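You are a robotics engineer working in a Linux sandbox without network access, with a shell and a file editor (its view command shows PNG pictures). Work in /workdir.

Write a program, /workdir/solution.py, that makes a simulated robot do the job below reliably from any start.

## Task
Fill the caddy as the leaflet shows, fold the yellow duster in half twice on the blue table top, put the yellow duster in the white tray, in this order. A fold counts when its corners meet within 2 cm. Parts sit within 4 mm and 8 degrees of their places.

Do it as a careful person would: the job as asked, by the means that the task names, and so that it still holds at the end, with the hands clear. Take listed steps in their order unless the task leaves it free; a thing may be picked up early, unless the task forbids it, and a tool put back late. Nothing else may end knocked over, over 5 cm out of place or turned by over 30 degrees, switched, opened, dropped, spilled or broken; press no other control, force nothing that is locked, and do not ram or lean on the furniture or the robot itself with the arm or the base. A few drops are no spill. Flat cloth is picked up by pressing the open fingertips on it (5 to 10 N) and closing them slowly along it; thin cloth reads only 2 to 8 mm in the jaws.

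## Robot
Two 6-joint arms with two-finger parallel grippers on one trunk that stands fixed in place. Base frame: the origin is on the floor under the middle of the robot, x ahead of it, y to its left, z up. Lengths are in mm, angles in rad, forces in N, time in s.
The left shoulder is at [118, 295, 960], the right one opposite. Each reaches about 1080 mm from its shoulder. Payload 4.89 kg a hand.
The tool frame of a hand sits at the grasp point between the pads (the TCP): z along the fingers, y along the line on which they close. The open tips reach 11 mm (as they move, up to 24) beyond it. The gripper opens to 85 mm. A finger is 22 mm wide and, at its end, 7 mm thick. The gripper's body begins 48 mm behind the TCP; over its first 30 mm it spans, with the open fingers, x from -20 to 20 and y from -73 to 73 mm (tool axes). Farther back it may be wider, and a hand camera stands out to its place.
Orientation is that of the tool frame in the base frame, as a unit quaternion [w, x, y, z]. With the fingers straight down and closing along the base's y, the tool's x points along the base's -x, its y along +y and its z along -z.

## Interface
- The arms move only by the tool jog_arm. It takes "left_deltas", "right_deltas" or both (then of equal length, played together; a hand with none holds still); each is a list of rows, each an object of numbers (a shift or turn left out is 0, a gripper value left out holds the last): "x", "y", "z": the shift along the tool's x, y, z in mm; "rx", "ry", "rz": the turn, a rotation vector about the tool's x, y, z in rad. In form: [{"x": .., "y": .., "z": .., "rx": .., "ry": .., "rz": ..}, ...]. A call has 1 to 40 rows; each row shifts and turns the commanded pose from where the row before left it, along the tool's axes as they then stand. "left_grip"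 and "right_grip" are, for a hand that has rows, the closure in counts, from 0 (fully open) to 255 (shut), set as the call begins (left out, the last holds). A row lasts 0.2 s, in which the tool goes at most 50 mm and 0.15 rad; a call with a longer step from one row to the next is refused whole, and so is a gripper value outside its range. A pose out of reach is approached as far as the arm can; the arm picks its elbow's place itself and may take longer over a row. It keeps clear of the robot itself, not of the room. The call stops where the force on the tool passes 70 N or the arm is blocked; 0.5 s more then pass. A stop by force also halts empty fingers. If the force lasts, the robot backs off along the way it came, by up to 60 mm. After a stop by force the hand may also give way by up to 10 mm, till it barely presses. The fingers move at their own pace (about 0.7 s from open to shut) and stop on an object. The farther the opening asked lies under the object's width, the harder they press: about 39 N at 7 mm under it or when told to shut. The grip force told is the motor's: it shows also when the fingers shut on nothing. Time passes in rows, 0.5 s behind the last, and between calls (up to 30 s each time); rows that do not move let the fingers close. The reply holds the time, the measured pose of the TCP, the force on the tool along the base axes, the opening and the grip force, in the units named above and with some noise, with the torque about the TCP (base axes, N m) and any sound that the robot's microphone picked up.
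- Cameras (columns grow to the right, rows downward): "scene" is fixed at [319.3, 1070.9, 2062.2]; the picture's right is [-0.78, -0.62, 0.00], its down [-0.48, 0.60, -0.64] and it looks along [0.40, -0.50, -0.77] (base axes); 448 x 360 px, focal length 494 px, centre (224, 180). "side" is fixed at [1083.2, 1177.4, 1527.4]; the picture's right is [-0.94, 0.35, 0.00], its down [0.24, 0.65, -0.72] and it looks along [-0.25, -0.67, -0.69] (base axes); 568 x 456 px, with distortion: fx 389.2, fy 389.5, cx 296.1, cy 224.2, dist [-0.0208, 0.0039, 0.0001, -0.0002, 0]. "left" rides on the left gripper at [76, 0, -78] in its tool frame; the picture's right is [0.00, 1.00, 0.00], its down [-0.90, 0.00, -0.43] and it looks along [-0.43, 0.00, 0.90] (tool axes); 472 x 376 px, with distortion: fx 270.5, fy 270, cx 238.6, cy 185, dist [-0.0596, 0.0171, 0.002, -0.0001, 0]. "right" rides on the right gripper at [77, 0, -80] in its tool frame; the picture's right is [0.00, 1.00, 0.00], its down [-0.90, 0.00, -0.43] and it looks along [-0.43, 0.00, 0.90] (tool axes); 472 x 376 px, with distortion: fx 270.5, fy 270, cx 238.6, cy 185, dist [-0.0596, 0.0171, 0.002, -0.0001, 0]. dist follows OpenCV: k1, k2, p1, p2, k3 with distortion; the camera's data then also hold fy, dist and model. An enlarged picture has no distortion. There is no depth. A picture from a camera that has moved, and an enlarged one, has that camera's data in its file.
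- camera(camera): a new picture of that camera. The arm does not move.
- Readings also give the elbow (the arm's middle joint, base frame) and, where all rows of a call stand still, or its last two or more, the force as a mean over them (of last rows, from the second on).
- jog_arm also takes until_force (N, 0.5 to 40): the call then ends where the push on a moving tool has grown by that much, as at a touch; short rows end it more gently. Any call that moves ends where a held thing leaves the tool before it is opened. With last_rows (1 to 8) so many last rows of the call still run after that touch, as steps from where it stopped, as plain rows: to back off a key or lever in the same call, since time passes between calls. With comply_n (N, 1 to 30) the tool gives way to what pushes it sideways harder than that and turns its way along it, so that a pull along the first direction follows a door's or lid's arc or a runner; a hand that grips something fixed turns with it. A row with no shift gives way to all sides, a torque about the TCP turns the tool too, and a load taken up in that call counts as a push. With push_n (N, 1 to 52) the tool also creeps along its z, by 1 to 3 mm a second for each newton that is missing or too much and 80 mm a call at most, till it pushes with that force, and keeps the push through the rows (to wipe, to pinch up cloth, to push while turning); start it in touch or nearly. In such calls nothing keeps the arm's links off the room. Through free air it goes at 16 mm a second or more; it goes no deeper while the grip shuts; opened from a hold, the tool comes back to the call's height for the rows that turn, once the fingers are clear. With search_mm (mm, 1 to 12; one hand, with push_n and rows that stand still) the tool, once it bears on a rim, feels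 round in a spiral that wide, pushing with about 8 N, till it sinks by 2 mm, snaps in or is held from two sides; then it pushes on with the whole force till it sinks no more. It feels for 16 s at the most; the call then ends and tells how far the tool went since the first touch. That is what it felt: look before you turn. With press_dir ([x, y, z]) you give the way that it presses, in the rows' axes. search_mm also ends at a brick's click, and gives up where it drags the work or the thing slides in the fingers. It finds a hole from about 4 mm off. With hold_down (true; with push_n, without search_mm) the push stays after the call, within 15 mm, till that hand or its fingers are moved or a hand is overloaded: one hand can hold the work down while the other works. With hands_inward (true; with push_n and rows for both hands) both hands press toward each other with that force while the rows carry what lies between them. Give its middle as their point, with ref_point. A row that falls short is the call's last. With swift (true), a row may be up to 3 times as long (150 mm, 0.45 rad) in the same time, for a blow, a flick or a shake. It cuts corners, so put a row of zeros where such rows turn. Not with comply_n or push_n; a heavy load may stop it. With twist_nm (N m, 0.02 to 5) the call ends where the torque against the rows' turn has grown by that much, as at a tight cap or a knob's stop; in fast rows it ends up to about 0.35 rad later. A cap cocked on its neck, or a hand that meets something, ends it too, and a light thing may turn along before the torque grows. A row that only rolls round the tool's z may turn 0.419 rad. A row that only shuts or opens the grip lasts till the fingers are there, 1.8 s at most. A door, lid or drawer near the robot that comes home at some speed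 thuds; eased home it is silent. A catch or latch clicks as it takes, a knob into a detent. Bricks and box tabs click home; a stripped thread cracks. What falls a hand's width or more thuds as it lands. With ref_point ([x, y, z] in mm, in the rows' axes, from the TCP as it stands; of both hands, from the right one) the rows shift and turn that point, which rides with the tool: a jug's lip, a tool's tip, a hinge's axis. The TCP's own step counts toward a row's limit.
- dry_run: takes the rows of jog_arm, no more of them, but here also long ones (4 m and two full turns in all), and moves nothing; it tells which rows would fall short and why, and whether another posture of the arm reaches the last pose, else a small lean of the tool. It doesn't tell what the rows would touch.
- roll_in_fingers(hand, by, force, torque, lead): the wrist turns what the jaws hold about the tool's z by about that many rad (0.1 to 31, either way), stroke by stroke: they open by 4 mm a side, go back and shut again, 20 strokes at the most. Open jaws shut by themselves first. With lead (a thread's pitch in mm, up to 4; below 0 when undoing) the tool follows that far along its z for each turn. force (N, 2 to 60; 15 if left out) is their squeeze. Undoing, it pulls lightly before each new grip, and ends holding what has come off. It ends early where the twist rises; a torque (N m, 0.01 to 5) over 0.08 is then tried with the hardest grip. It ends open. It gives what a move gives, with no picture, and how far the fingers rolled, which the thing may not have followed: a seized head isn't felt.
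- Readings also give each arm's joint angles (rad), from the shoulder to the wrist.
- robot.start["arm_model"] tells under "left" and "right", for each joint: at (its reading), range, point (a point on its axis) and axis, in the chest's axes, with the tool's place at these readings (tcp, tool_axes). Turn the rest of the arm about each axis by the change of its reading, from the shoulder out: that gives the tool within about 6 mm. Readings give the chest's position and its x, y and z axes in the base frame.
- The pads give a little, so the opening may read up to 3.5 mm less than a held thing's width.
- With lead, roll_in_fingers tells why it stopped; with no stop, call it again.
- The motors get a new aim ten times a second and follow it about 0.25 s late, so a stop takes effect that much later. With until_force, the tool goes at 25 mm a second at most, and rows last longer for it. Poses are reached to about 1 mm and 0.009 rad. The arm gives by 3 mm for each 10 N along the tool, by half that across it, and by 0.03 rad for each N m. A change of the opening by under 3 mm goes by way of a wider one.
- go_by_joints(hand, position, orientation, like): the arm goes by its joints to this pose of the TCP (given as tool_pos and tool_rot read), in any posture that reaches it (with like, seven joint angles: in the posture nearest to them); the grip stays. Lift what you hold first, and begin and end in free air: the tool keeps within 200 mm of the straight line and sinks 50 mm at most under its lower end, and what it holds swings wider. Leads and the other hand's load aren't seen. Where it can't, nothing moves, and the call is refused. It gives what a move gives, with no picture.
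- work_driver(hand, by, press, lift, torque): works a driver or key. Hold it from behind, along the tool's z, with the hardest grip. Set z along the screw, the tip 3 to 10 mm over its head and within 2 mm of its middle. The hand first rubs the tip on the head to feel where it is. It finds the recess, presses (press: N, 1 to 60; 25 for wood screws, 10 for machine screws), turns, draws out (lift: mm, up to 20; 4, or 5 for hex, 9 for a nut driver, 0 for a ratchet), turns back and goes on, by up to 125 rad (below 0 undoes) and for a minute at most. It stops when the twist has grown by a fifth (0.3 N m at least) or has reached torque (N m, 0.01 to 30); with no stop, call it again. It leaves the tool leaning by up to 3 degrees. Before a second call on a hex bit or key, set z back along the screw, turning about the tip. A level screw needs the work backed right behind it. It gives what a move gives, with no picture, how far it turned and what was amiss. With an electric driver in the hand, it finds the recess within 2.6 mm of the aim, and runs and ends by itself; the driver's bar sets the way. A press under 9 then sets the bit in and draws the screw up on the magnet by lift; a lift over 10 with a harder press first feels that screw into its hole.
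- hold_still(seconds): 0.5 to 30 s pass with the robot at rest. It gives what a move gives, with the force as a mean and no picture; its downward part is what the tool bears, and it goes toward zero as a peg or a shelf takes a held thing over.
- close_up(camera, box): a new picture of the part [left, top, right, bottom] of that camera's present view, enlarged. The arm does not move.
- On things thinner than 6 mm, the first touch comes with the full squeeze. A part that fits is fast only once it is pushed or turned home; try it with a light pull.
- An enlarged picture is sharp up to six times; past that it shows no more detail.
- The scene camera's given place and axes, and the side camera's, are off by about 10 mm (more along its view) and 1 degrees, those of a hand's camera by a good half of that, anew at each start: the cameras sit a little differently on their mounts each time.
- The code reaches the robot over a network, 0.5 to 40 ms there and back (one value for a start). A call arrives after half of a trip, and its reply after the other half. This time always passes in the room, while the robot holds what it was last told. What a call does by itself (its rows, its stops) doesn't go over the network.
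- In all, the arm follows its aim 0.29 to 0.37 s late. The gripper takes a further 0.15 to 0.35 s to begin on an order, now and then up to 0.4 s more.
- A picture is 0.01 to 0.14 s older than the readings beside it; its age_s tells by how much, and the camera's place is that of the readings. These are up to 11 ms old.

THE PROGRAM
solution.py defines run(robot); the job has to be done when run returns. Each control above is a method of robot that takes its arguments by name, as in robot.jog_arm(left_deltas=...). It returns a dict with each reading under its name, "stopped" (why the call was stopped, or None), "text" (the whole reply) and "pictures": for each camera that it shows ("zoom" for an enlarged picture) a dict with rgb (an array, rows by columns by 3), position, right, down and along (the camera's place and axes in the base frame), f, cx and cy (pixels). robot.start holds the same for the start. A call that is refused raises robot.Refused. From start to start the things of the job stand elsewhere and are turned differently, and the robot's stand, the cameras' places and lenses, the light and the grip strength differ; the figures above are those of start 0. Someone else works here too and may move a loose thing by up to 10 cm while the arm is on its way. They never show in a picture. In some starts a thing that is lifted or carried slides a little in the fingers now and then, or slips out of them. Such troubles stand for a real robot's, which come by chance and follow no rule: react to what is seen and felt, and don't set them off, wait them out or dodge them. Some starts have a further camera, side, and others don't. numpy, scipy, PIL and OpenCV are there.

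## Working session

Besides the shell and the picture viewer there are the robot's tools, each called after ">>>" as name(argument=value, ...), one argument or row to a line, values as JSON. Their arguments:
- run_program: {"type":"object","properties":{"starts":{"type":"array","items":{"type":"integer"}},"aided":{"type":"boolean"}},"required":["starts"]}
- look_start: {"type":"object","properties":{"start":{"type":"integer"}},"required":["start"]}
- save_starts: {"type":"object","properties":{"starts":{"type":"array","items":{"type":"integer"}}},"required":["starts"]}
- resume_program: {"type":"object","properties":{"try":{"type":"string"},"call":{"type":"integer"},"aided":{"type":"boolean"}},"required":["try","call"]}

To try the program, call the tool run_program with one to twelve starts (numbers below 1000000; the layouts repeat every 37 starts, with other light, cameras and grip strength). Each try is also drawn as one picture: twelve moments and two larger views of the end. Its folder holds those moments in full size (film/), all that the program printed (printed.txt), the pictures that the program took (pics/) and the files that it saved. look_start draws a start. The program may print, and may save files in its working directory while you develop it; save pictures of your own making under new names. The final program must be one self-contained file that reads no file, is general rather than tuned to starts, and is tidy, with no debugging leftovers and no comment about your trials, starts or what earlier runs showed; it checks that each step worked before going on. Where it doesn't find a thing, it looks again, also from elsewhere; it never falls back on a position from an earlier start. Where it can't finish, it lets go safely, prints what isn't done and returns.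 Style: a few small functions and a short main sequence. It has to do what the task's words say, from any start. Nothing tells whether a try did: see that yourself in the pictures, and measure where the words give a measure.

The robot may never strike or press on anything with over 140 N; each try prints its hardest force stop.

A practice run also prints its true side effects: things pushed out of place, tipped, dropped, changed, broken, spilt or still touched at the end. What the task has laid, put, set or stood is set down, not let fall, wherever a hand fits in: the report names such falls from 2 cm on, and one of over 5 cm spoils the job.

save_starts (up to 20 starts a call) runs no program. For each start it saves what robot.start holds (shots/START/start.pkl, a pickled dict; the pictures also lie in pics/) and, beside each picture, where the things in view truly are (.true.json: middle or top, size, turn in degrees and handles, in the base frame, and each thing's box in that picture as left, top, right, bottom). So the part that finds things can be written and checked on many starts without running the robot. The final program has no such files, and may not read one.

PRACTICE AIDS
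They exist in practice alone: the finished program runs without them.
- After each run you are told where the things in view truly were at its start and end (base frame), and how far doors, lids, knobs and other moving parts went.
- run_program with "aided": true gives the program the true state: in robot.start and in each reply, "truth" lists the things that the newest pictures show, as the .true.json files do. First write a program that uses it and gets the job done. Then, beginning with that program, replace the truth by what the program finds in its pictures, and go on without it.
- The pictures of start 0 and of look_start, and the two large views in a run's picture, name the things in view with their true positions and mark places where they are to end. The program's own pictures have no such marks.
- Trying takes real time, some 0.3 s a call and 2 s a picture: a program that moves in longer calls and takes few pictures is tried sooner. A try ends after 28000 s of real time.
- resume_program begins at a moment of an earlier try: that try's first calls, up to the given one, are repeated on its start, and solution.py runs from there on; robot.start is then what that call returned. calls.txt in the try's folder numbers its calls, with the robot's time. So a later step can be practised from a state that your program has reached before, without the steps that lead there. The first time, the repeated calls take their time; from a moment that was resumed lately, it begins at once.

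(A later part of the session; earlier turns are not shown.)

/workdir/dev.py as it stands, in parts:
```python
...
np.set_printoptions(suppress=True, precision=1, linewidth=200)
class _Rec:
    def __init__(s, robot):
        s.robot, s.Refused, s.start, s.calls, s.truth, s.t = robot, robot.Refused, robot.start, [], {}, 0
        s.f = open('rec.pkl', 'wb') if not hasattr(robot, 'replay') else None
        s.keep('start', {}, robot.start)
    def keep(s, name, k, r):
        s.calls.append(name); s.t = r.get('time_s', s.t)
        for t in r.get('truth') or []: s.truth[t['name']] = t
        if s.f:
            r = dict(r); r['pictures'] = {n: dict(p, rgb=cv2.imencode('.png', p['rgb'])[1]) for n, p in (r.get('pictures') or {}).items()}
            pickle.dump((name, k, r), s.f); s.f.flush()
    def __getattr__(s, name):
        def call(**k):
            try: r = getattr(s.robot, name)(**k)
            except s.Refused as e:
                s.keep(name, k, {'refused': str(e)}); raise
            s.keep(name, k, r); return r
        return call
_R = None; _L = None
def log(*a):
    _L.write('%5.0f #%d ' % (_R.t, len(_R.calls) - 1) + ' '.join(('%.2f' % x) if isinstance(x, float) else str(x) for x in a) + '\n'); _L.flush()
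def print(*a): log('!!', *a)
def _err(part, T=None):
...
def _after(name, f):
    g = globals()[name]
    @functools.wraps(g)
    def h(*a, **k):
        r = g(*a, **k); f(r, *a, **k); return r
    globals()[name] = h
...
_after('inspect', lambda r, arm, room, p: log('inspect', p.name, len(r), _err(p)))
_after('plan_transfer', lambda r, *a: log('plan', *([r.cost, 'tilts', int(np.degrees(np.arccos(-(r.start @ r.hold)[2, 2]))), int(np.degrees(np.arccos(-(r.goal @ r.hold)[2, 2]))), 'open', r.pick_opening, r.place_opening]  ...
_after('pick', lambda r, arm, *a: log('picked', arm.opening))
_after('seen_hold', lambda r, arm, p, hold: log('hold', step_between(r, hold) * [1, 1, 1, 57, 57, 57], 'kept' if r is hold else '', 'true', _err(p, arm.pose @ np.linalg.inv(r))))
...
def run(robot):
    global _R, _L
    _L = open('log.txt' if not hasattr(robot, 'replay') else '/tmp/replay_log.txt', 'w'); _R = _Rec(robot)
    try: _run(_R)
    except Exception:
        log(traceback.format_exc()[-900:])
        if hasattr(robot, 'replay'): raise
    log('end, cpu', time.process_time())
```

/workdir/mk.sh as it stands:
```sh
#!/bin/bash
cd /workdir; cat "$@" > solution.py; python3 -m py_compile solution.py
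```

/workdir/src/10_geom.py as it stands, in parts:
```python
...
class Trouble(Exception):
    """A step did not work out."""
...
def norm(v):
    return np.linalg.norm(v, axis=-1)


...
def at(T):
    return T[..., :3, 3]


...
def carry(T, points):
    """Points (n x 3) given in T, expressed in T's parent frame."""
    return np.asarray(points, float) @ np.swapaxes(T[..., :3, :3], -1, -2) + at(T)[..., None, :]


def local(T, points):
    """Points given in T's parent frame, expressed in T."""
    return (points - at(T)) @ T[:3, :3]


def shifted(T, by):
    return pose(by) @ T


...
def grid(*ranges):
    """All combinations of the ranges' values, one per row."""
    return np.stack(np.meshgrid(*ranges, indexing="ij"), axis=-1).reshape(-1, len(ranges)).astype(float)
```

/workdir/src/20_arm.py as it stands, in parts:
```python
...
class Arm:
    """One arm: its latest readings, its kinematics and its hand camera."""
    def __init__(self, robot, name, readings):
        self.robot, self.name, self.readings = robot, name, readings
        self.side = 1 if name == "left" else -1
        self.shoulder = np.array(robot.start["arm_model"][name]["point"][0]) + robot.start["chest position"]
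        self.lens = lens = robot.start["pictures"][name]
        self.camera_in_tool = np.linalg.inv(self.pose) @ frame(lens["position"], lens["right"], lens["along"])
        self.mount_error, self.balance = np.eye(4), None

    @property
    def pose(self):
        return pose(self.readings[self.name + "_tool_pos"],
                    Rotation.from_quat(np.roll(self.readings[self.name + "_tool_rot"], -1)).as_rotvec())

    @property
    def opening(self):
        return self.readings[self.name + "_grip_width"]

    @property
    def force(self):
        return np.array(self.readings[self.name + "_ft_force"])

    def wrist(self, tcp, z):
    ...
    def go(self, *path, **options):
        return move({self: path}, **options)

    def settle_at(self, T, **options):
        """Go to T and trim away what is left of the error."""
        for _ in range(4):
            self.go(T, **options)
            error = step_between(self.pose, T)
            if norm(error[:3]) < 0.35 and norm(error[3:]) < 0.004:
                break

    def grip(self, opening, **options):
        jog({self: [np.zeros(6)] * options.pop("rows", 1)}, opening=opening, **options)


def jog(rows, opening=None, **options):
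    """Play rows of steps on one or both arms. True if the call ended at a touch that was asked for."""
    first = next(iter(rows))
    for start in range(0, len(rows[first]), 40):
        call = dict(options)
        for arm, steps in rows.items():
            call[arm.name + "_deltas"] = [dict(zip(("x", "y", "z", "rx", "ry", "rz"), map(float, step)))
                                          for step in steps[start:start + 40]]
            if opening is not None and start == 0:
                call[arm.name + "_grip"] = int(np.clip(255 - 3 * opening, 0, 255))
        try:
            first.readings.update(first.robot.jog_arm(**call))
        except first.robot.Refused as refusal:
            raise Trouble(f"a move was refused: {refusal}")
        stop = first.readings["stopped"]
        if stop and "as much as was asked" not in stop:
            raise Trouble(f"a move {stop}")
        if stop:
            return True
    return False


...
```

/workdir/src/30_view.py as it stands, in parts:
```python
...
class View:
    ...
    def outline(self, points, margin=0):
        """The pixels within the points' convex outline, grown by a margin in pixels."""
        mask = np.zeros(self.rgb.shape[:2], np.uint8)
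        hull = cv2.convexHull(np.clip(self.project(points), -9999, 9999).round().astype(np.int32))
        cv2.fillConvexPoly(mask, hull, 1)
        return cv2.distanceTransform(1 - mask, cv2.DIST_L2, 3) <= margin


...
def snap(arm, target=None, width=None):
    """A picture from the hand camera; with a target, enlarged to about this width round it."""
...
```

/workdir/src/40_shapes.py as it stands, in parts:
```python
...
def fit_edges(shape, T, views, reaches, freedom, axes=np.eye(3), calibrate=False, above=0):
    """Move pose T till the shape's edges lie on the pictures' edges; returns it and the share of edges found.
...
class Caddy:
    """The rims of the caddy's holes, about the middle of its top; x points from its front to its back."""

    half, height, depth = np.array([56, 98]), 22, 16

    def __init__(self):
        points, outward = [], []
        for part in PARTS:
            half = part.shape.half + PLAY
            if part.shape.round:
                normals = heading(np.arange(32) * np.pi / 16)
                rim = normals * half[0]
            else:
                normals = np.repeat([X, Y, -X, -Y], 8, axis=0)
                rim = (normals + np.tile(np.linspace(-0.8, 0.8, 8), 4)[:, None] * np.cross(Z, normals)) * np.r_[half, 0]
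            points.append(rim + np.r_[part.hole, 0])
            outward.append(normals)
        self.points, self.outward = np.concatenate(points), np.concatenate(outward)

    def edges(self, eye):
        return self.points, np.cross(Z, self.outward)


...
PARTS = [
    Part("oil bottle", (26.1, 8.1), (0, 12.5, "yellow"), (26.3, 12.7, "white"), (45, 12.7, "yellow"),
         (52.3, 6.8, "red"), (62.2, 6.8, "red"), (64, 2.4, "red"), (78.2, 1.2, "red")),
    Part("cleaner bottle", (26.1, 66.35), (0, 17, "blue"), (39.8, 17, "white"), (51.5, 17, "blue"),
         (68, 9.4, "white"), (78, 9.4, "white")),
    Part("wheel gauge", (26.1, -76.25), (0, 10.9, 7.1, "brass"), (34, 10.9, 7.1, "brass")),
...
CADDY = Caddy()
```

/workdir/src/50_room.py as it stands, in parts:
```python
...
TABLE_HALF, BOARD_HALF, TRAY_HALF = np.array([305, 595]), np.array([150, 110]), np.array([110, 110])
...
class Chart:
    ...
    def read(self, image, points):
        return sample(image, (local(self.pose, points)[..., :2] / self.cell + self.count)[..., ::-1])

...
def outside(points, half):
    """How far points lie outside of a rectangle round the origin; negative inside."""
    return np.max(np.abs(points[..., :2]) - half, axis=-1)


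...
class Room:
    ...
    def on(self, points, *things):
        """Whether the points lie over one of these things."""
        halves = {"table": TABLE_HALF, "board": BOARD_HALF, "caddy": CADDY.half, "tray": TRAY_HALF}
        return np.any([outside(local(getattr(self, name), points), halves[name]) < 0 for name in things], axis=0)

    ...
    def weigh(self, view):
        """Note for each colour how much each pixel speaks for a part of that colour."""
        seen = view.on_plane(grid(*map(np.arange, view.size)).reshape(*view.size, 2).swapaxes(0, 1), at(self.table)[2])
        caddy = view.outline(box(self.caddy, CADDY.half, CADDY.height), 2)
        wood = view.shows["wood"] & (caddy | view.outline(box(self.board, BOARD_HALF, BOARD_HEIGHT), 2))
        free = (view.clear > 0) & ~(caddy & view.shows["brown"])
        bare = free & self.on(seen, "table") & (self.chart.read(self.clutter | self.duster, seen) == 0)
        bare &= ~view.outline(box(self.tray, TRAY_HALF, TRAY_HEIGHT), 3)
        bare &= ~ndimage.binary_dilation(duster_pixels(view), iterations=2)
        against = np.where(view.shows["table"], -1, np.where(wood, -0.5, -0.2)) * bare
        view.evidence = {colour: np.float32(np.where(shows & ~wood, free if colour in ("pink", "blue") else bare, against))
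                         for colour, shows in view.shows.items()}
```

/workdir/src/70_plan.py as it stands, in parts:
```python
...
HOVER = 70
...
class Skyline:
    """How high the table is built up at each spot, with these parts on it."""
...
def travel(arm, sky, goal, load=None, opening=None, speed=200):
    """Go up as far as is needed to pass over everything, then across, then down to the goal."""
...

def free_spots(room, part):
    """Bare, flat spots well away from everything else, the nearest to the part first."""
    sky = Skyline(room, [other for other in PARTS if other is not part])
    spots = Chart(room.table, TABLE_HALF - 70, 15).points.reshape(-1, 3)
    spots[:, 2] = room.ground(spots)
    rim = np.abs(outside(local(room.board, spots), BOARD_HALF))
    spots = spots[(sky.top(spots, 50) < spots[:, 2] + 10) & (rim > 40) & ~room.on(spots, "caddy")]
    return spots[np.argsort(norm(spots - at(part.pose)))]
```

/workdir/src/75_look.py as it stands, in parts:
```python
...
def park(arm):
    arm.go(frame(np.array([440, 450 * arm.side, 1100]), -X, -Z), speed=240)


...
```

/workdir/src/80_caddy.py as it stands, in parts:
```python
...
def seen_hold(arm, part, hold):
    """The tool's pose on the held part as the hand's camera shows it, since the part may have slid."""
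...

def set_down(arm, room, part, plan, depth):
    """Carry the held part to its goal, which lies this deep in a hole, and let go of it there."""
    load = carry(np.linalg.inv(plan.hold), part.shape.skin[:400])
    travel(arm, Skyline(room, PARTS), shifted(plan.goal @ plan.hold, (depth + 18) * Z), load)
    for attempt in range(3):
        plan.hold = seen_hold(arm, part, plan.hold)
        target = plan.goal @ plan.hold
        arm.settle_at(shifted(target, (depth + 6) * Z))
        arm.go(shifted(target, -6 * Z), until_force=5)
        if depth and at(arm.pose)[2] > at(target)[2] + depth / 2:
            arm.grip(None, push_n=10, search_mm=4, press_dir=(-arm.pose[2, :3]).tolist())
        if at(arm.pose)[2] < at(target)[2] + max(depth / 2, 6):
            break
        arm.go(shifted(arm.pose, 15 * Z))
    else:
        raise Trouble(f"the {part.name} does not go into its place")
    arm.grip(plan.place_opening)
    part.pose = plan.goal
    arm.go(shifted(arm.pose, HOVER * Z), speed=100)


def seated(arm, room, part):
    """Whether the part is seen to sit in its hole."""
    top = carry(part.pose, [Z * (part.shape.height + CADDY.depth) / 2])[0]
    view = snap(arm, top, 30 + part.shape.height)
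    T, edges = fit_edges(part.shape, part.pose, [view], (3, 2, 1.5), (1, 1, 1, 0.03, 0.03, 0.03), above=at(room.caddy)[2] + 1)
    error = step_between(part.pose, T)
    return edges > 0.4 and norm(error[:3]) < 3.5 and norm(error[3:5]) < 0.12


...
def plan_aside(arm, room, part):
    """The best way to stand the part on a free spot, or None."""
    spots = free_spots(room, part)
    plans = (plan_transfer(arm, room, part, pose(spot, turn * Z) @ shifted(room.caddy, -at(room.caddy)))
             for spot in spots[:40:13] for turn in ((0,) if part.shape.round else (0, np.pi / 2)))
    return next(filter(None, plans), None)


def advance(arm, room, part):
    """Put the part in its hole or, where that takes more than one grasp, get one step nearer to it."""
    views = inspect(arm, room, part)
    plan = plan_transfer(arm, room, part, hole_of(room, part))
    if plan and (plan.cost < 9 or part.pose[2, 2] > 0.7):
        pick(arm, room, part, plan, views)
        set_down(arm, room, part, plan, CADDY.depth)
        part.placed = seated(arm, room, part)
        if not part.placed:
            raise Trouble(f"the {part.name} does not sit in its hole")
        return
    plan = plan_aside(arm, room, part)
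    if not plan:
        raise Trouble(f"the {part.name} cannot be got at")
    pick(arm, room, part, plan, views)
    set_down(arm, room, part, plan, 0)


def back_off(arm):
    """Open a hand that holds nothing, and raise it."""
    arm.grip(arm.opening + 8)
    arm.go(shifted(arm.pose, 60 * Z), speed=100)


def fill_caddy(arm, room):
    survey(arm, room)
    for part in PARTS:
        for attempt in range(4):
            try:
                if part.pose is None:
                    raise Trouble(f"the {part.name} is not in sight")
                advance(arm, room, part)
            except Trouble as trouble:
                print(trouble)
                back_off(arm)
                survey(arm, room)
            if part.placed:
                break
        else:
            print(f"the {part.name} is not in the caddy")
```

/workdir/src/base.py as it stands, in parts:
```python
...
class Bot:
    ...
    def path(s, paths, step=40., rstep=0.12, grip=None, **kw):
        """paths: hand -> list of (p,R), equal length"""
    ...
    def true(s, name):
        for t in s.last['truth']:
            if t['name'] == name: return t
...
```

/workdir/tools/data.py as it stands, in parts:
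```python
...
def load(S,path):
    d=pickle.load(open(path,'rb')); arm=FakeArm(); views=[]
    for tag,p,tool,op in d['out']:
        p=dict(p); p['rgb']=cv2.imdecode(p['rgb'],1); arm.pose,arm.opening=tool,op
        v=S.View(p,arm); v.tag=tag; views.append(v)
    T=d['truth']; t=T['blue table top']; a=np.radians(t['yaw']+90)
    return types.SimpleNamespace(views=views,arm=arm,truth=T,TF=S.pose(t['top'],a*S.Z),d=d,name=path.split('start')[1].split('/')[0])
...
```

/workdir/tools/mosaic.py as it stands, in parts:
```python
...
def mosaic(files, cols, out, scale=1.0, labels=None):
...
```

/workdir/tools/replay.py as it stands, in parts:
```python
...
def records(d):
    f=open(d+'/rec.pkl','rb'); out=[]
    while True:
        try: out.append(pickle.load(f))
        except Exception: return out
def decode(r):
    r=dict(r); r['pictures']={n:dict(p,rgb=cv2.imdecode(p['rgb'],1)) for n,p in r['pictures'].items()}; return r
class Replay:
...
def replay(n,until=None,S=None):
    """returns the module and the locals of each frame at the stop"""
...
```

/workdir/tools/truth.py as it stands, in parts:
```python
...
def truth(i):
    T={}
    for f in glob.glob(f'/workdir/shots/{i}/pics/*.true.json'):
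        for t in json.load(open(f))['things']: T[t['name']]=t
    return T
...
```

```bash
cd /workdir && python3 - <<'E'
import re
s=open('dev.py').read()
s=s.replace("dict(p, rgb=cv2.imencode('.png', p['rgb'])[1])","dict(p, rgb=None)")
s=s.replace("r = dict(r); r['pictures']","r = dict(r, text=r.get('text', '')[:300] if r.get('stopped') or k.get('search_mm') else ''); r['truth'] = [{q: t.get(q) for q in ('name', 'centre', 'top', 'yaw', 'tilt', 'corners') if q in t} for t in r.get('truth') or []]; k = {q: (len(v) if q.endswith('deltas') else v) for q, v in k.items()}; r['pictures']")
s=s.replace("def print(*a): log('!!', *a)","""_TROUBLES = [0]
class _Enough(BaseException): pass
def print(*a):
    log('!!', *a); _TROUBLES[0] += 1
    if _TROUBLES[0] >= _MOST and not hasattr(_R.robot, 'replay'): raise _Enough()
_MOST = 3""")
s=s.replace("np.arccos(-(r.start @ r.hold)[2, 2])","np.arccos(min(1, -(r.start @ r.hold)[2, 2]))").replace("np.arccos(-(r.goal @ r.hold)[2, 2])","np.arccos(min(1, -(r.goal @ r.hold)[2, 2]))")
s=s.replace("    except Exception:\n        log(traceback","    except _Enough: pass\n    except Exception:\n        log(traceback")
s=s.replace("    log('end, cpu', time.process_time())","    log('end, cpu', time.process_time()); _L.close(); _R.f and _R.f.close()")
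open('dev.py','w').write(s)
s=open('tools/replay.py').read()
s=s.replace("""        except Exception: return out
""","""        except Exception: break
    files=sorted((x for x in glob.glob(d+'/pics/*.png') if '/000_' not in x),key=lambda x:int(x.split('/')[-1].split('_')[0]))
    slots=[p for n,k,r in out[1:] for p in r.get('pictures',{}).values()]
    for p,x in zip(slots[::-1],files[::-1]): p['file']=x
    for n,p in out[0][2]['pictures'].items(): p['file']=d+f'/pics/000_{n}.png'
    return out
""").replace("cv2.imdecode(p['rgb'],1)","cv2.imread(p['file'])[:,:,::-1].copy()")
open('tools/replay.py','w').write(s)
s=open('src/40_shapes.py').read().replace("np.array([56, 98]), 22, 16","np.array([56, 98]), 22, 14"); open('src/40_shapes.py','w').write(s)
E
python3 - <<'E'
import json
t=json.load(open('/workdir/shots/0/pics/000_scene.true.json'))
for x in (t if isinstance(t,list) else t.get('things',t)):
    print(x)
E
./mk.sh src/[0-9]*.py dev.py
```

```text
{'name': 'cleaner bottle', 'centre': [780.0, 542.0, 788.0], 'size': [33.0, 33.0, 78.0], 'yaw': -90.0, 'tilt': 0, 'foot_top_z': [749.0, 827.0], 'box': [212, 277, 224, 298]}
{'name': 'oil bottle', 'centre': [880.0, 246.0, 779.0], 'size': [25.0, 25.0, 78.0], 'yaw': -74.0, 'tilt': 0, 'foot_top_z': [740.0, 818.0], 'box': [246, 200, 254, 217]}
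{'name': 'graphite tube', 'centre': [780.0, 475.0, 794.0], 'size': [19.0, 19.0, 90.0], 'yaw': -90.0, 'tilt': 0, 'foot_top_z': [749.0, 839.0], 'box': [229, 261, 236, 280]}
{'name': 'wheel gauge', 'centre': [716.0, 219.0, 757.0], 'size': [14.0, 22.0, 34.0], 'yaw': 149.0, 'tilt': 0, 'foot_top_z': [740.0, 774.0], 'box': [292, 228, 298, 236]}
{'name': 'grease pot', 'centre': [739.0, 411.0, 766.0], 'size': [39.0, 39.0, 34.0], 'yaw': -6.0, 'tilt': 0, 'foot_top_z': [749.0, 783.0], 'box': [249, 258, 263, 275]}
{'name': 'abrasive block', 'centre': [634.0, 414.0, 750.0], 'size': [50.0, 20.0, 32.0], 'yaw': -63.0, 'tilt': 90, 'foot_top_z': [740.0, 760.0], 'box': [277, 279, 290, 299]}
{'name': 'wheel brush', 'centre': [688.0, 327.0, 748.0], 'size': [40.0, 16.0, 36.0], 'yaw': -131.0, 'tilt': 90, 'foot_top_z': [740.0, 756.0], 'box': [278, 253, 293, 267]}
{'name': 'yellow duster', 'centre': [770.0, 147.0, 759.0], 'corners': [[686.0, 237.0, 753.0], [662.0, 103.0, 743.0], [859.0, 103.0, 763.0], [851.0, 205.0, 758.0]], 'top_z': 793.0, 'own_corners': [[815.0, 170.0, 741.0], [859.0, 103.0, 763.0], [701.0, 148.0, 741.0], [686.0, 237.0, 753.0]], 'lies_open': 0.24, 'box': [264, 187, 329, 240]}
{'name': 'blue table top', 'top': [930.0, 200.0, 740.0], 'size': [1190.0, 610.0], 'yaw': -90.0}
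{'name': 'white tray inside', 'top': [827.0, -183.0, 744.0], 'size': [212.0, 212.0], 'yaw': -120.0}
```

```bash
cd /workdir && sed -i "s/('name', 'centre', 'top', 'yaw', 'tilt', 'corners')/('name', 'centre', 'top', 'yaw', 'tilt', 'own_corners', 'lies_open', 'top_z')/; s/^_MOST = 3/_MOST = 2/" dev.py && ./mk.sh src/[0-9]*.py dev.py
```

```text
(no output)
```

>>> run_program(
  starts=[71,75,78,89],
  aided=true,
)

```text
start 71: the program ran to its end; ended at 1032 s after 673 calls; force stops 0; side effects: none; picture: runs/015_start71/film.png
truly, at the start (base frame, mm): cleaner bottle middle [730.0, 492.0, 788.0], turned -90.0 degrees; oil bottle middle [802.0, 193.0, 779.0], turned -23.0 degrees; graphite tube middle [730.0, 425.0, 794.0], turned -90.0 degrees; wheel gauge middle [738.0, 249.0, 757.0], turned -38.0 degrees; grease pot middle [746.0, 364.0, 766.0], turned 69.0 degrees; abrasive block middle [645.0, 411.0, 765.0], turned -15.0 degrees; wheel brush middle [676.0, 233.0, 758.0], turned 60.0 degrees; yellow duster middle [723.0, 95.0, 758.0], its own corners [[765.0, 120.0, 741.0], [810.0, 53.0, 763.0], [641.0, 91.0, 741.0], [654.0, 184.0, 741.0]], 23% lying open; blue table top top [880.0, 150.0, 740.0], turned -90.0 degrees; white tray inside top [803.0, -287.0, 744.0], turned -82.0 degrees; small parts board middle [765.0, 420.0, 744.0], turned -90.0 degrees; track care caddy middle [848.0, 420.0, 760.0], turned -90.0 degrees
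truly, at the end (base frame, mm): cleaner bottle middle [879.0, 484.0, 796.0], turned -96.0 degrees; oil bottle middle [878.0, 425.0, 796.0], turned -9.0 degrees; graphite tube middle [876.0, 383.0, 802.0], turned -60.0 degrees; wheel gauge middle [875.0, 341.0, 774.0], turned -91.0 degrees; grease pot middle [826.0, 485.0, 774.0], turned 85.0 degrees; abrasive block middle [829.0, 422.0, 779.0], turned 89.0 degrees; wheel brush middle [823.0, 354.0, 775.0], turned 90.0 degrees; yellow duster middle [723.0, 95.0, 758.0], its own corners [[765.0, 120.0, 741.0], [810.0, 53.0, 763.0], [641.0, 91.0, 741.0], [654.0, 184.0, 741.0]], 23% lying open; blue table top top [880.0, 150.0, 740.0], turned -90.0 degrees; white tray inside top [803.0, -287.0, 744.0], turned -82.0 degrees; track care caddy middle [852.0, 417.0, 760.0], turned -91.0 degrees; green t-shirt middle [1049.0, 120.0, 775.0], its own corners (two of the hem, then the upper outer ends) [[968.0, 125.0, 742.0], [1044.0, 143.0, 741.0], [1065.0, 22.0, 741.0], [988.0, 193.0, 743.0]], the middle of its top edge [1141.0, 67.0, 742.0], 18% lying open; small parts board middle [765.0, 420.0, 744.0], turned -90.0 degrees; caddy leaflet middle [1062.0, 514.0, 873.0], turned -92.0 degrees

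start 75: the program ran to its end; ended at 672 s after 465 calls; force stops 1, the hardest at 70 N; side effects: none; picture: runs/015_start75/film.png
truly, at the start (base frame, mm): cleaner bottle middle [719.0, -377.0, 779.0], turned -168.0 degrees; oil bottle middle [728.0, -165.0, 788.0], turned -165.0 degrees; graphite tube middle [817.0, -215.0, 794.0], turned -135.0 degrees; wheel gauge middle [733.0, -87.0, 757.0], turned 148.0 degrees; grease pot middle [629.0, -376.0, 757.0], turned 149.0 degrees; abrasive block middle [767.0, -199.0, 765.0], turned 14.0 degrees; wheel brush middle [684.0, -144.0, 758.0], turned -137.0 degrees; yellow duster middle [577.0, -444.0, 758.0], its own corners [[626.0, -456.0, 741.0], [610.0, -534.0, 763.0], [519.0, -391.0, 741.0], [575.0, -326.0, 741.0]], 24% lying open; blue table top top [729.0, -516.0, 740.0], turned -135.0 degrees; white tray inside top [339.0, -697.0, 744.0], turned -130.0 degrees; white tray middle [339.0, -697.0, 751.0], turned -130.0 degrees
truly, at the end (base frame, mm): cleaner bottle middle [961.0, -275.0, 796.0], turned -162.0 degrees; oil bottle middle [921.0, -316.0, 796.0], turned -152.0 degrees; graphite tube middle [825.0, -367.0, 780.0], turned -64.0 degrees; wheel gauge middle [861.0, -375.0, 774.0], turned 45.0 degrees; grease pot middle [923.0, -237.0, 774.0], turned 157.0 degrees; abrasive block middle [880.0, -280.0, 773.0], turned 45.0 degrees; wheel brush middle [832.0, -330.0, 775.0], turned -134.0 degrees; yellow duster middle [577.0, -444.0, 757.0], its own corners [[626.0, -456.0, 741.0], [610.0, -534.0, 763.0], [518.0, -391.0, 741.0], [574.0, -325.0, 741.0]], 24% lying open; blue table top top [729.0, -516.0, 740.0], turned -135.0 degrees; white tray inside top [339.0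, -697.0, 744.0], turned -130.0 degrees; track care caddy middle [897.0, -303.0, 760.0], turned -135.0 degrees; small parts board middle [838.0, -244.0, 744.0], turned -135.0 degrees; caddy leaflet middle [1100.0, -375.0, 873.0], turned -134.0 degrees; green t-shirt middle [827.0, -656.0, 775.0], its own corners (two of the hem, then the upper outer ends) [[773.0, -596.0, 742.0], [840.0, -637.0, 741.0], [769.0, -738.0, 741.0], [836.0, -562.0, 743.0]], the middle of its top edge [855.0, -759.0, 742.0], 18% lying open; model shunter middle [597.0, 690.0, 794.0], turned -45.0 degrees; open wagon middle [728.0, 559.0, 785.0], turned -45.0 degrees

start 78: the program ran to its end; ended at 613 s after 396 calls; force stops 0; side effects: none; picture: runs/015_start78/film.png
truly, at the start (base frame, mm): cleaner bottle middle [829.0, -203.0, 788.0], turned -135.0 degrees; oil bottle middle [666.0, -340.0, 779.0], turned -28.0 degrees; graphite tube middle [781.0, -251.0, 794.0], turned -135.0 degrees; wheel gauge middle [689.0, -267.0, 766.0], turned 101.0 degrees; grease pot middle [731.0, -324.0, 766.0], turned 30.0 degrees; abrasive block middle [690.0, -208.0, 765.0], turned -123.0 degrees; wheel brush middle [586.0, -367.0, 758.0], turned 179.0 degrees; yellow duster middle [544.0, -480.0, 758.0], its own corners [[591.0, -491.0, 741.0], [575.0, -570.0, 763.0], [487.0, -424.0, 741.0], [556.0, -366.0, 741.0]], 23% lying open; blue table top top [693.0, -551.0, 740.0], turned -135.0 degrees; white tray inside top [307.0, -776.0, 744.0], turned -153.0 degrees; white tray middle [307.0, -776.0, 751.0], turned -153.0 degrees
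truly, at the end (base frame, mm): cleaner bottle middle [927.0, -309.0, 796.0], turned -135.0 degrees; oil bottle middle [885.0, -349.0, 796.0], turned -22.0 degrees; graphite tube middle [856.0, -380.0, 802.0], turned -142.0 degrees; wheel gauge middle [689.0, -267.0, 766.0], turned 101.0 degrees; grease pot middle [889.0, -272.0, 774.0], turned 29.0 degrees; abrasive block middle [845.0, -315.0, 773.0], turned -135.0 degrees; wheel brush middle [797.0, -365.0, 775.0], turned -135.0 degrees; yellow duster middle [544.0, -480.0, 758.0], its own corners [[591.0, -491.0, 741.0], [575.0, -570.0, 763.0], [487.0, -424.0, 741.0], [556.0, -366.0, 741.0]], 23% lying open; blue table top top [693.0, -551.0, 740.0], turned -135.0 degrees; white tray inside top [307.0, -776.0, 744.0], turned -153.0 degrees; track care caddy middle [861.0, -338.0, 760.0], turned -135.0 degrees; small parts board middle [803.0, -279.0, 744.0], turned -135.0 degrees; caddy leaflet middle [1056.0, -410.0, 873.0], turned -137.0 degrees; green t-shirt middle [791.0, -692.0, 775.0], its own corners (two of the hem, then the upper outer ends) [[738.0, -632.0, 742.0], [804.0, -672.0, 741.0], [734.0, -773.0, 741.0], [800.0, -597.0, 743.0]], the middle of its top edge [820.0, -794.0, 742.0], 18% lying open

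start 89: the program ran to its end; ended at 568 s after 382 calls; force stops 0; side effects: none; picture: runs/015_start89/film.png
truly, at the start (base frame, mm): cleaner bottle middle [593.0, 442.0, 779.0], turned -50.0 degrees; oil bottle middle [611.0, 381.0, 779.0], turned -110.0 degrees; graphite tube middle [730.0, 525.0, 794.0], turned -90.0 degrees; wheel gauge middle [678.0, 523.0, 766.0], turned 179.0 degrees; grease pot middle [706.0, 424.0, 766.0], turned 86.0 degrees; abrasive block middle [617.0, 504.0, 765.0], turned -155.0 degrees; wheel brush middle [604.0, 748.0, 758.0], turned -70.0 degrees; yellow duster middle [723.0, 195.0, 758.0], its own corners [[765.0, 220.0, 741.0], [810.0, 153.0, 763.0], [641.0, 191.0, 741.0], [654.0, 284.0, 741.0]], 23% lying open; blue table top top [880.0, 250.0, 740.0], turned -90.0 degrees; white tray inside top [815.0, -98.0, 744.0], turned -80.0 degrees; white tray middle [815.0, -98.0, 751.0], turned -80.0 degrees; track rubber middle [340.0, 870.0, 760.0], turned 15.0 degrees; small parts board middle [765.0, 520.0, 744.0], turned -90.0 degrees
truly, at the end (base frame, mm): cleaner bottle middle [873.0, 585.0, 796.0], turned -35.0 degrees; oil bottle middle [873.0, 528.0, 796.0], turned -70.0 degrees; graphite tube middle [873.0, 486.0, 802.0], turned -57.0 degrees; wheel gauge middle [874.0, 443.0, 774.0], turned -90.0 degrees; grease pot middle [820.0, 587.0, 774.0], turned 90.0 degrees; abrasive block middle [821.0, 525.0, 773.0], turned -90.0 degrees; wheel brush middle [820.0, 456.0, 775.0], turned -90.0 degrees; yellow duster middle [723.0, 195.0, 758.0], its own corners [[765.0, 220.0, 741.0], [810.0, 153.0, 763.0], [641.0, 191.0, 741.0], [654.0, 284.0, 741.0]], 23% lying open; blue table top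 top [880.0, 250.0, 740.0], turned -90.0 degrees; white tray inside top [815.0, -98.0, 744.0], turned -80.0 degrees; track care caddy middle [848.0, 520.0, 760.0], turned -90.0 degrees; small parts board middle [765.0, 520.0, 744.0], turned -90.0 degrees; caddy leaflet middle [1060.0, 624.0, 873.0], turned -89.0 degrees; green t-shirt middle [1049.0, 220.0, 775.0], its own corners (two of the hem, then the upper outer ends) [[968.0, 225.0, 742.0], [1044.0, 243.0, 741.0], [1065.0, 122.0, 741.0], [988.0, 293.0, 743.0]], the middle of its top edge [1141.0, 167.0, 742.0], 18% lying open
```

```bash
cd /workdir && for d in runs/015_*; do echo $d; cut -c1-200 $d/log.txt; done
```

```text
runs/015_start71
runs/015_start75
runs/015_start78
runs/015_start89cut: runs/015_start71/log.txt: No such file or directory
cut: runs/015_start75/log.txt: No such file or directory
cut: runs/015_start78/log.txt: No such file or directory
cut: runs/015_start89/log.txt: No such file or directory
```

```bash
cd /workdir; ls -la /tmp/replay_log.txt; sed -i "s/hasattr(robot, 'replay')/_offline(robot)/g; s/hasattr(_R.robot, 'replay')/_offline(_R.robot)/g" dev.py && sed -i "s/^class _Rec:/def _offline(r): return type(r).__name__ == 'Replay'\nclass _Rec:/" dev.py && grep -n "_offline" dev.py | cut -c1-120; cp dev.py /tmp/dev_short.py; cat >> /tmp/dev_short.py <<'E'
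def _run(robot):
    readings = dict(robot.start); arm = Arm(robot, 'left', readings); park(arm); snap(arm); log('hello')
E
./mk.sh src/[0-9]*.py /tmp/dev_short.py
```

```text
-rw-r--r-- 1 agent agent 4857 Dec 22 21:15 /tmp/replay_log.txt
7:def _offline(r): return type(r).__name__ == 'Replay'
11:        s.f = open('rec.pkl', 'wb') if not _offline(robot) else None
33:    if _TROUBLES[0] >= _MOST and not _offline(_R.robot): raise _Enough()
55:    _L = open('log.txt' if not _offline(robot) else '/tmp/replay_log.txt', 'w'); _R = _Rec(robot)
60:        if _offline(robot): raise
```

>>> run_program(
  starts=[71],
  aided=true,
)

```text
start 71: the program ran to its end; ended at 2 s after 3 calls; force stops 0; side effects: none; picture: runs/016_start71/film.png
truly, at the start (base frame, mm): cleaner bottle middle [730.0, 492.0, 788.0], turned -90.0 degrees; oil bottle middle [802.0, 193.0, 779.0], turned -23.0 degrees; graphite tube middle [730.0, 425.0, 794.0], turned -90.0 degrees; wheel gauge middle [738.0, 249.0, 757.0], turned -38.0 degrees; grease pot middle [746.0, 364.0, 766.0], turned 69.0 degrees; abrasive block middle [645.0, 411.0, 765.0], turned -15.0 degrees; wheel brush middle [676.0, 233.0, 758.0], turned 60.0 degrees; yellow duster middle [723.0, 95.0, 758.0], its own corners [[765.0, 120.0, 741.0], [810.0, 53.0, 763.0], [641.0, 91.0, 741.0], [654.0, 184.0, 741.0]], 23% lying open; blue table top top [880.0, 150.0, 740.0], turned -90.0 degrees; white tray inside top [803.0, -287.0, 744.0], turned -82.0 degrees; small parts board middle [765.0, 420.0, 744.0], turned -90.0 degrees; track care caddy middle [848.0, 420.0, 760.0], turned -90.0 degrees
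truly, at the end (base frame, mm): cleaner bottle middle [730.0, 492.0, 788.0], turned -90.0 degrees; oil bottle middle [802.0, 193.0, 779.0], turned -23.0 degrees; graphite tube middle [730.0, 425.0, 794.0], turned -90.0 degrees; wheel gauge middle [738.0, 249.0, 757.0], turned -38.0 degrees; grease pot middle [746.0, 364.0, 766.0], turned 69.0 degrees; abrasive block middle [645.0, 411.0, 765.0], turned -15.0 degrees; wheel brush middle [676.0, 233.0, 758.0], turned 60.0 degrees; yellow duster middle [723.0, 95.0, 758.0], its own corners [[765.0, 120.0, 741.0], [810.0, 53.0, 763.0], [641.0, 91.0, 741.0], [654.0, 184.0, 741.0]], 23% lying open; blue table top top [880.0, 150.0, 740.0], turned -90.0 degrees; white tray inside top [803.0, -287.0, 744.0], turned -82.0 degrees
```

```bash
cd /workdir && ls runs/016_*; cat runs/016_*/log.txt; cat /tmp/replay_log.txt | tr -d '\000' | cut -c1-180 | head -70
```

```text
calls.txt
film
film.png
log.txt
pics
printed.txt
rec.pkl
solution.py
    2 #3 hello
    2 #3 end, cpu 0.86
   53 #31 room [ 691.9 -545.1  740. ] -43.52 caddy [-0.   0.3 11. ] mount [-5.2  7.1          80 #52 survey oil :ok/0(0) clea:ok/1(0) gaug:[124.9 287.4  -7.2]/175(0) grap:ok/0(0) g
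  146 #89  154  160 #102 picked 34.10
  164 #105 hold [ 4.3 -0.6 14.3    170 #105 hold [ 0.9  0  168 #114 seated T  174 #114 s  176 #120 inspect   185 #120 inspect   194 #123 !! the wheel gauge is not where it seemed  
  273 #178 survey gaug:[ 75.6 237.8  -6.1]/7(0) grap:ok/0(0) grea:ok/0(0) brus:ok/2(0) abra:ok/180(0)
  295 #187 !! the wheel gauge is not where it seemed to be
  323 #210 survey gaug:[ 65.7 227.5  -8.2]/3(0) grap:[ 51.9 294.4 -10.4]/167(0) grea:ok/0(0) brus:[-1.1  0.7  1.6]/2(0) abra:ok/180(0)
  346 #219 !! the wheel gauge is not where it seemed to be
  374 #242 survey gaug:ok/180(0) grap:[ 61.  303.9 -10.6]/180(0) grea:ok/0(0) brus:[-0.8  0.5  1.9]/2(0) abra:ok/179(0)
  374 #242 !! the wheel gauge is not in the caddy
  396 #251 !! the graphite tube is not where it seemed to be
  425 #274 survey gaug:[ 42.4 209.2 -20.7]/90(0) grap:ok/0(0) grea:ok/0(0) brus:[-1.3  0.7  1.9]/3(0) abra:ok/1(0)
  442 #280 inspect graphite tube 2 ok/0(0)
  442 #280 plan 1.05 tilts 0 0 open 35.40 35.40
  463 #293 picked 19.10
  467 #296 hold [ 1.6 -0.1 -1.3 -0.  -0.9 -0. ]  true [-1.3  0.4  1.4]/1(0)
  477 #305 seated True ok/0(0)
  488 #311 inspect grease pot 2 ok/0(0)
  488 #311 plan 1.12 tilts 0 0 open 56.00 56.00
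  509 #324 picked 39.60
  513 #327 hold [-0.7 -0.1 -0.8  0.  -1.   0. ]  true ok/1(0)
  523 #336 seated True ok/0(0)
  533 #342 inspect wheel brush 2 ok/0(0)
  533 #342 plan 1.90 tilt  521 #341 !! the greas  553 #355 picked 16.10
  558 #358   548 #364 survey grea:[-0.5  0.5 14.9]/173(0) brus:ok/0(0) abra:  566 #365 seated True ok/0(0)
  578 #371 inspect abrasive   560 #370 inspect wheel brush 2 ok/0(0)
  560 #370 plan 1.61 ti  599 #384 picked 20.00
  602 #387 hold [ 0.5 -0.3 -0.6  0.  -0.6 -0. ]  true ok/180(0)
  613 #396 seated True   595 #392 !! a move stopped in row 1 (left hand): it sank and bears again, or is held from two sides; the commanded pose is now the measured one
  622 #415 survey grea:[-0.4 -1.3 14.3]/180(0) brus:- abra:ok/179(0)
  622 #415 !! the wheel brush is not in sight
  650 #438 survey grea:[-1.3 -0.7 13.1]/0(0) brus:- abra:ok/1(0)
  650 #438 !! the wheel brush is not in sight
  678 #461 survey grea:[-0.1  0.7  9.7]/4(0) brus:[252.8 -44.1 -18.3]/6(0) abra:ok/0(0)
  692 #470 !! the wheel brush is not where it seemed to be
  719 #493 survey grea:[-0.6  0.1 11.5]/4(0) brus:- abra:ok/0(0)
  719 #493 !! the wheel brush is not in the caddy
  732 #499 inspect abrasive block 2 ok/180(0)
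  732 #499 plan 3.64 tilts 0 0 open 36.00 31.00
  752 #512 picked 20.20
  758 #515 hold [-1.3 -0.3  1.3 -0.   2.7 -0. ]  true ok/177(3)
  771 #521 !! a move stopped in row 1 (left hand): it sank and bears again, or is held from two sides; the commanded pose is now the measured one
  798 #544 survey grea:[-0.3  0.3  9.5]/0(0) brus:[185.4 -35.8 -18.1]/90(0) abra:[-0.4  1.2 12.7]/180(0)
  811 #550 inspect abrasive block 2 ok/178(0)
  811 #550 plan 5.38 tilts 1 0 open 31.00 31.00
  832 #563 picked 20.10
  835 #566 hold [ 2.4  0.1 -1.   0.  -3.5 -0. ]  true ok/177(3)
  860 #575 hold [-1.3  0.2  1.9 -0.   2.9  0. ]  true ok/177(5)
  878 #584 hold [ 2.4 -0.2 -2.9 -0.  -4.2 -0. ]  true [0.4 1.8 2.7]/176(3)
  900 #589 !! the abrasive block does not go into its place
  927 #612 survey grea:[-0.3 -0.3 11.3]/4(0) brus:[189.7 -62.9 -27.8]/90(0) abra:[-0.4 -0.2  2.7]/90(43)
  940 #618 inspect abrasive block 2 ok/136(43)
  940 #618 plan None
  940 #618 plan None
  940 #618 plan None
  940 #618 plan None
  940 #618 plan None
  940 #618 plan None
  940 #618 plan None
  940 #618 plan None
  940 #618 plan None
  940 #618 !! the abrasive block cannot be got at
  978 #641 survey grea:[-0.7  0.2 10. ]/0(0) brus:[178.3 -38.2 -20. ]/90(0) abra:[-2.8  0.1  8.6]/16(43)
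  996 #650 inspect abrasive block 3 ok/43(43)
  996 #650 plan None
  996 #650 plan None
  996 #650 plan None
  996 #650 plan None
  996 #650 plan None
  996 #650 plan None
  996 #650 plan None
```

```bash
cd /workdir && cat tools/mosaic.py | head -30; ls runs/015_start78/pics/*.png | sed -n 18,26p; python3 - <<'E'
import sys,glob; sys.path.insert(0,'tools')
from mosaic import *
f=sorted(glob.glob('runs/015_start78/pics/*.png'))[4:]
mosaic(f[12:18],3,'view/a.png',1.0,[x.split('/')[-1] for x in f[12:18]])
E
```

```text
import sys, cv2, numpy as np
def mosaic(files, cols, out, scale=1.0, labels=None):
    ims=[cv2.imread(f) if isinstance(f,str) else f for f in files]
    ims=[np.zeros((10,10,3),np.uint8) if i is None else i for i in ims]
    ims=[cv2.resize(i,None,fx=scale,fy=scale,interpolation=cv2.INTER_CUBIC if scale>1 else cv2.INTER_AREA) if scale!=1 else i for i in ims]
    h=max(i.shape[0] for i in ims); w=max(i.shape[1] for i in ims)
    rows=(len(ims)+cols-1)//cols
    M=np.zeros((rows*h,cols*w,3),np.uint8)
    for k,i in enumerate(ims):
        r,c=divmod(k,cols); M[r*h:r*h+i.shape[0],c*w:c*w+i.shape[1]]=i
        if labels: cv2.putText(M,str(labels[k]),(c*w+3,r*h+16),0,0.55,(0,0,255),2)
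    cv2.imwrite(out,M)
if __name__=='__main__':
    fs=sys.argv[4:]
    mosaic(fs,int(sys.argv[2]),sys.argv[1],float(sys.argv[3]),[f.split('/')[-1][:-4] for f in fs])
runs/015_start78/pics/052_right.png
runs/015_start78/pics/056_right.png
runs/015_start78/pics/059_right.png
runs/015_start78/pics/063_right.png
runs/015_start78/pics/067_zoom.png
runs/015_start78/pics/071_zoom.png
runs/015_start78/pics/075_zoom.png
runs/015_start78/pics/090_zoom.png
runs/015_start78/pics/101_zoom.png
```

View /workdir/view/a.png

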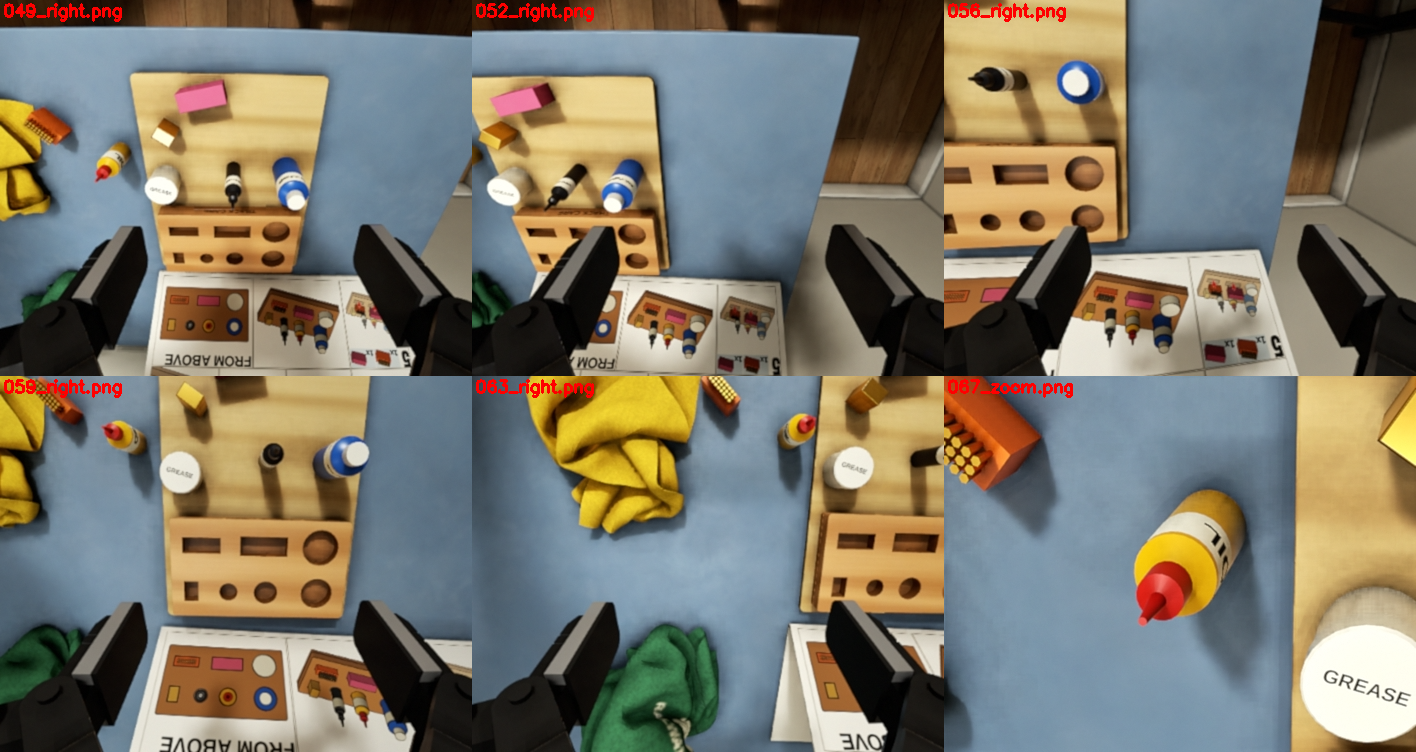

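```bash
cd /workdir && python3 - <<'E'
s=open('src/20_arm.py').read()
s=s.replace('''        if stop and "as much as was asked" not in stop:
''','''        if stop and "as much as was asked" not in stop and ("search_mm" not in options or "left the tool" in stop):
''')
open('src/20_arm.py','w').write(s)
s=open('src/50_room.py').read()
s=s.replace('''bare = free & self.on(seen, "table") & (self.chart.read(self.clutter | self.duster, seen) == 0)''','''bare = free & (outside(local(self.table, seen), TABLE_HALF) < -8)
        bare &= self.chart.read(self.clutter | self.duster, seen) == 0''')
open('src/50_room.py','w').write(s)
s=open('src/80_caddy.py').read()
a=s.index('def set_down'); b=s.index('def seated')
s=s[:a]+'''def track_caddy(arm, room, held):
    """Fit the caddy's pose anew to the rims that the parts leave in sight."""
    view = snap(arm)
    for points in [held] + [carry(part.pose, part.shape.corners) for part in PARTS if part.placed]:
        view.clear[view.outline(np.c_[points[:, :2], np.maximum(points[:, 2], at(room.caddy)[2])], 1)] = 0
    caddy, edges = fit_edges(CADDY, room.caddy, [view], (5, 4, 3, 2, 1.5, 1.5), (3, 3, 0, 0, 0, 0.01))
    if edges < 0.4:
        raise Trouble("the caddy is not where it was")
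    room.caddy = caddy


def lower(arm, target):
    """Lower the hand gently to the target; returns how far above it something bears."""
    arm.go(shifted(target, -4 * Z), speed=12, until_force=4)
    return at(arm.pose)[2] - at(target)[2]


def set_down(arm, room, part, plan, in_hole):
    """Carry the held part to its goal and let go of it there."""
    depth, load = CADDY.depth * in_hole, carry(np.linalg.inv(plan.hold), part.shape.skin[:400])
    goal_on_caddy = np.linalg.inv(room.caddy) @ plan.goal
    travel(arm, Skyline(room, PARTS), shifted(plan.goal @ plan.hold, (depth + 22) * Z), load)
    for attempt in range(4):
        plan.hold = seen_hold(arm, part, plan.hold)
        if in_hole:
            track_caddy(arm, room, carry(arm.pose @ np.linalg.inv(plan.hold), part.shape.corners))
        target = room.caddy @ goal_on_caddy @ plan.hold
        arm.settle_at(shifted(target, (depth + 5) * Z))
        if lower(arm, target) > 4 and in_hole and attempt:
            arm.grip(None, push_n=8, search_mm=3, press_dir=(-arm.pose[2, :3]).tolist())
        if at(arm.pose)[2] < at(target)[2] + 4 or not in_hole:
            break
        arm.go(shifted(arm.pose, 20 * Z), speed=100)
    else:
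        raise Trouble(f"the {part.name} does not go into its place")
    arm.grip(plan.place_opening)
    part.pose = room.caddy @ goal_on_caddy
    arm.go(shifted(arm.pose, HOVER * Z), speed=100)


'''+s[b:]
s=s.replace("set_down(arm, room, part, plan, CADDY.depth)","set_down(arm, room, part, plan, True)").replace("set_down(arm, room, part, plan, 0)","set_down(arm, room, part, plan, False)")
a=s.index('def back_off'); b=s.index('def fill_caddy')
s=s[:a]+'''def let_go(arm, room):
    """Put what the hand still holds on a free spot, and raise the hand."""
    if arm.holds:
        arm.go(shifted(arm.pose, 30 * Z), speed=100)
        spot = free_spots(room, PARTS, at(arm.pose))[0]
        travel(arm, Skyline(room, PARTS), shifted(arm.pose, spot + 130 * Z - at(arm.pose)), grid([-30, 30], [-30, 30], [90]))
        arm.go(shifted(arm.pose, -130 * Z), speed=25, until_force=4)
    arm.grip(arm.opening + 10)
    arm.go(shifted(arm.pose, 60 * Z), speed=100)


'''+s[b:]
s=s.replace("back_off(arm)","let_go(arm, room)").replace("spots = free_spots(room, part)","spots = free_spots(room, [other for other in PARTS if other is not part], at(part.pose))")
open('src/80_caddy.py','w').write(s)
s=open('src/70_plan.py').read()
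s=s.replace('''def free_spots(room, part):
    """Bare, flat spots well away from everything else, the nearest to the part first."""
    sky = Skyline(room, [other for other in PARTS if other is not part])''','''def free_spots(room, parts, near):
    """Bare, flat spots well away from these parts and all else, the nearest to a point first."""
    sky = Skyline(room, parts)''').replace("norm(spots - at(part.pose))","norm(spots - near)")
open('src/70_plan.py','w').write(s)
s=open('src/20_arm.py').read()
s=s.replace('''    @property
    def force(self):''','''    @property
    def holds(self):
        return self.readings[self.name + "_gripper_force"] > 10 and self.opening > 0.3

    @property
    def force(self):''')
open('src/20_arm.py','w').write(s)
s=open('dev.py').read()
s=s.replace("for t in r.get('truth') or []: s.truth[t['name']] = t","""for t in r.get('truth') or []:
            o = s.truth.get(t['name']); c = lambda t: np.array(t.get('centre', t.get('top')), float)
            if o and norm(c(t) - c(o)) > 4 and t['name'] != _HELD[0] and _L and 'duster' not in t['name']: log('  moved', t['name'], c(t) - c(o), t.get('tilt'))
            s.truth[t['name']] = t
        if r.get('stopped') and 'as much as was asked' not in r['stopped'] and _L: log('  stop:', r['stopped'][:110])""")
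s=s.replace("_R = None; _L = None","_R = None; _L = None; _HELD = [None]")
s=s.replace("_after('pick', lambda r, arm, *a: log('picked', arm.opening))","_after('pick', lambda r, arm, room, p, *a: _HELD.__setitem__(0, p.name))\n_after('track_caddy', lambda r, arm, room, *a: log('caddy', at(room.caddy) - _R.truth.get('track care caddy', {}).get('centre', 0)))\n_after('lower', lambda r, arm, *a: log('lowered', r, arm.force))")
s=s.replace("_MOST = 2","_MOST = 3")
open('dev.py','w').write(s)
E
./mk.sh src/[0-9]*.py dev.py
```

```text
(no output)
```

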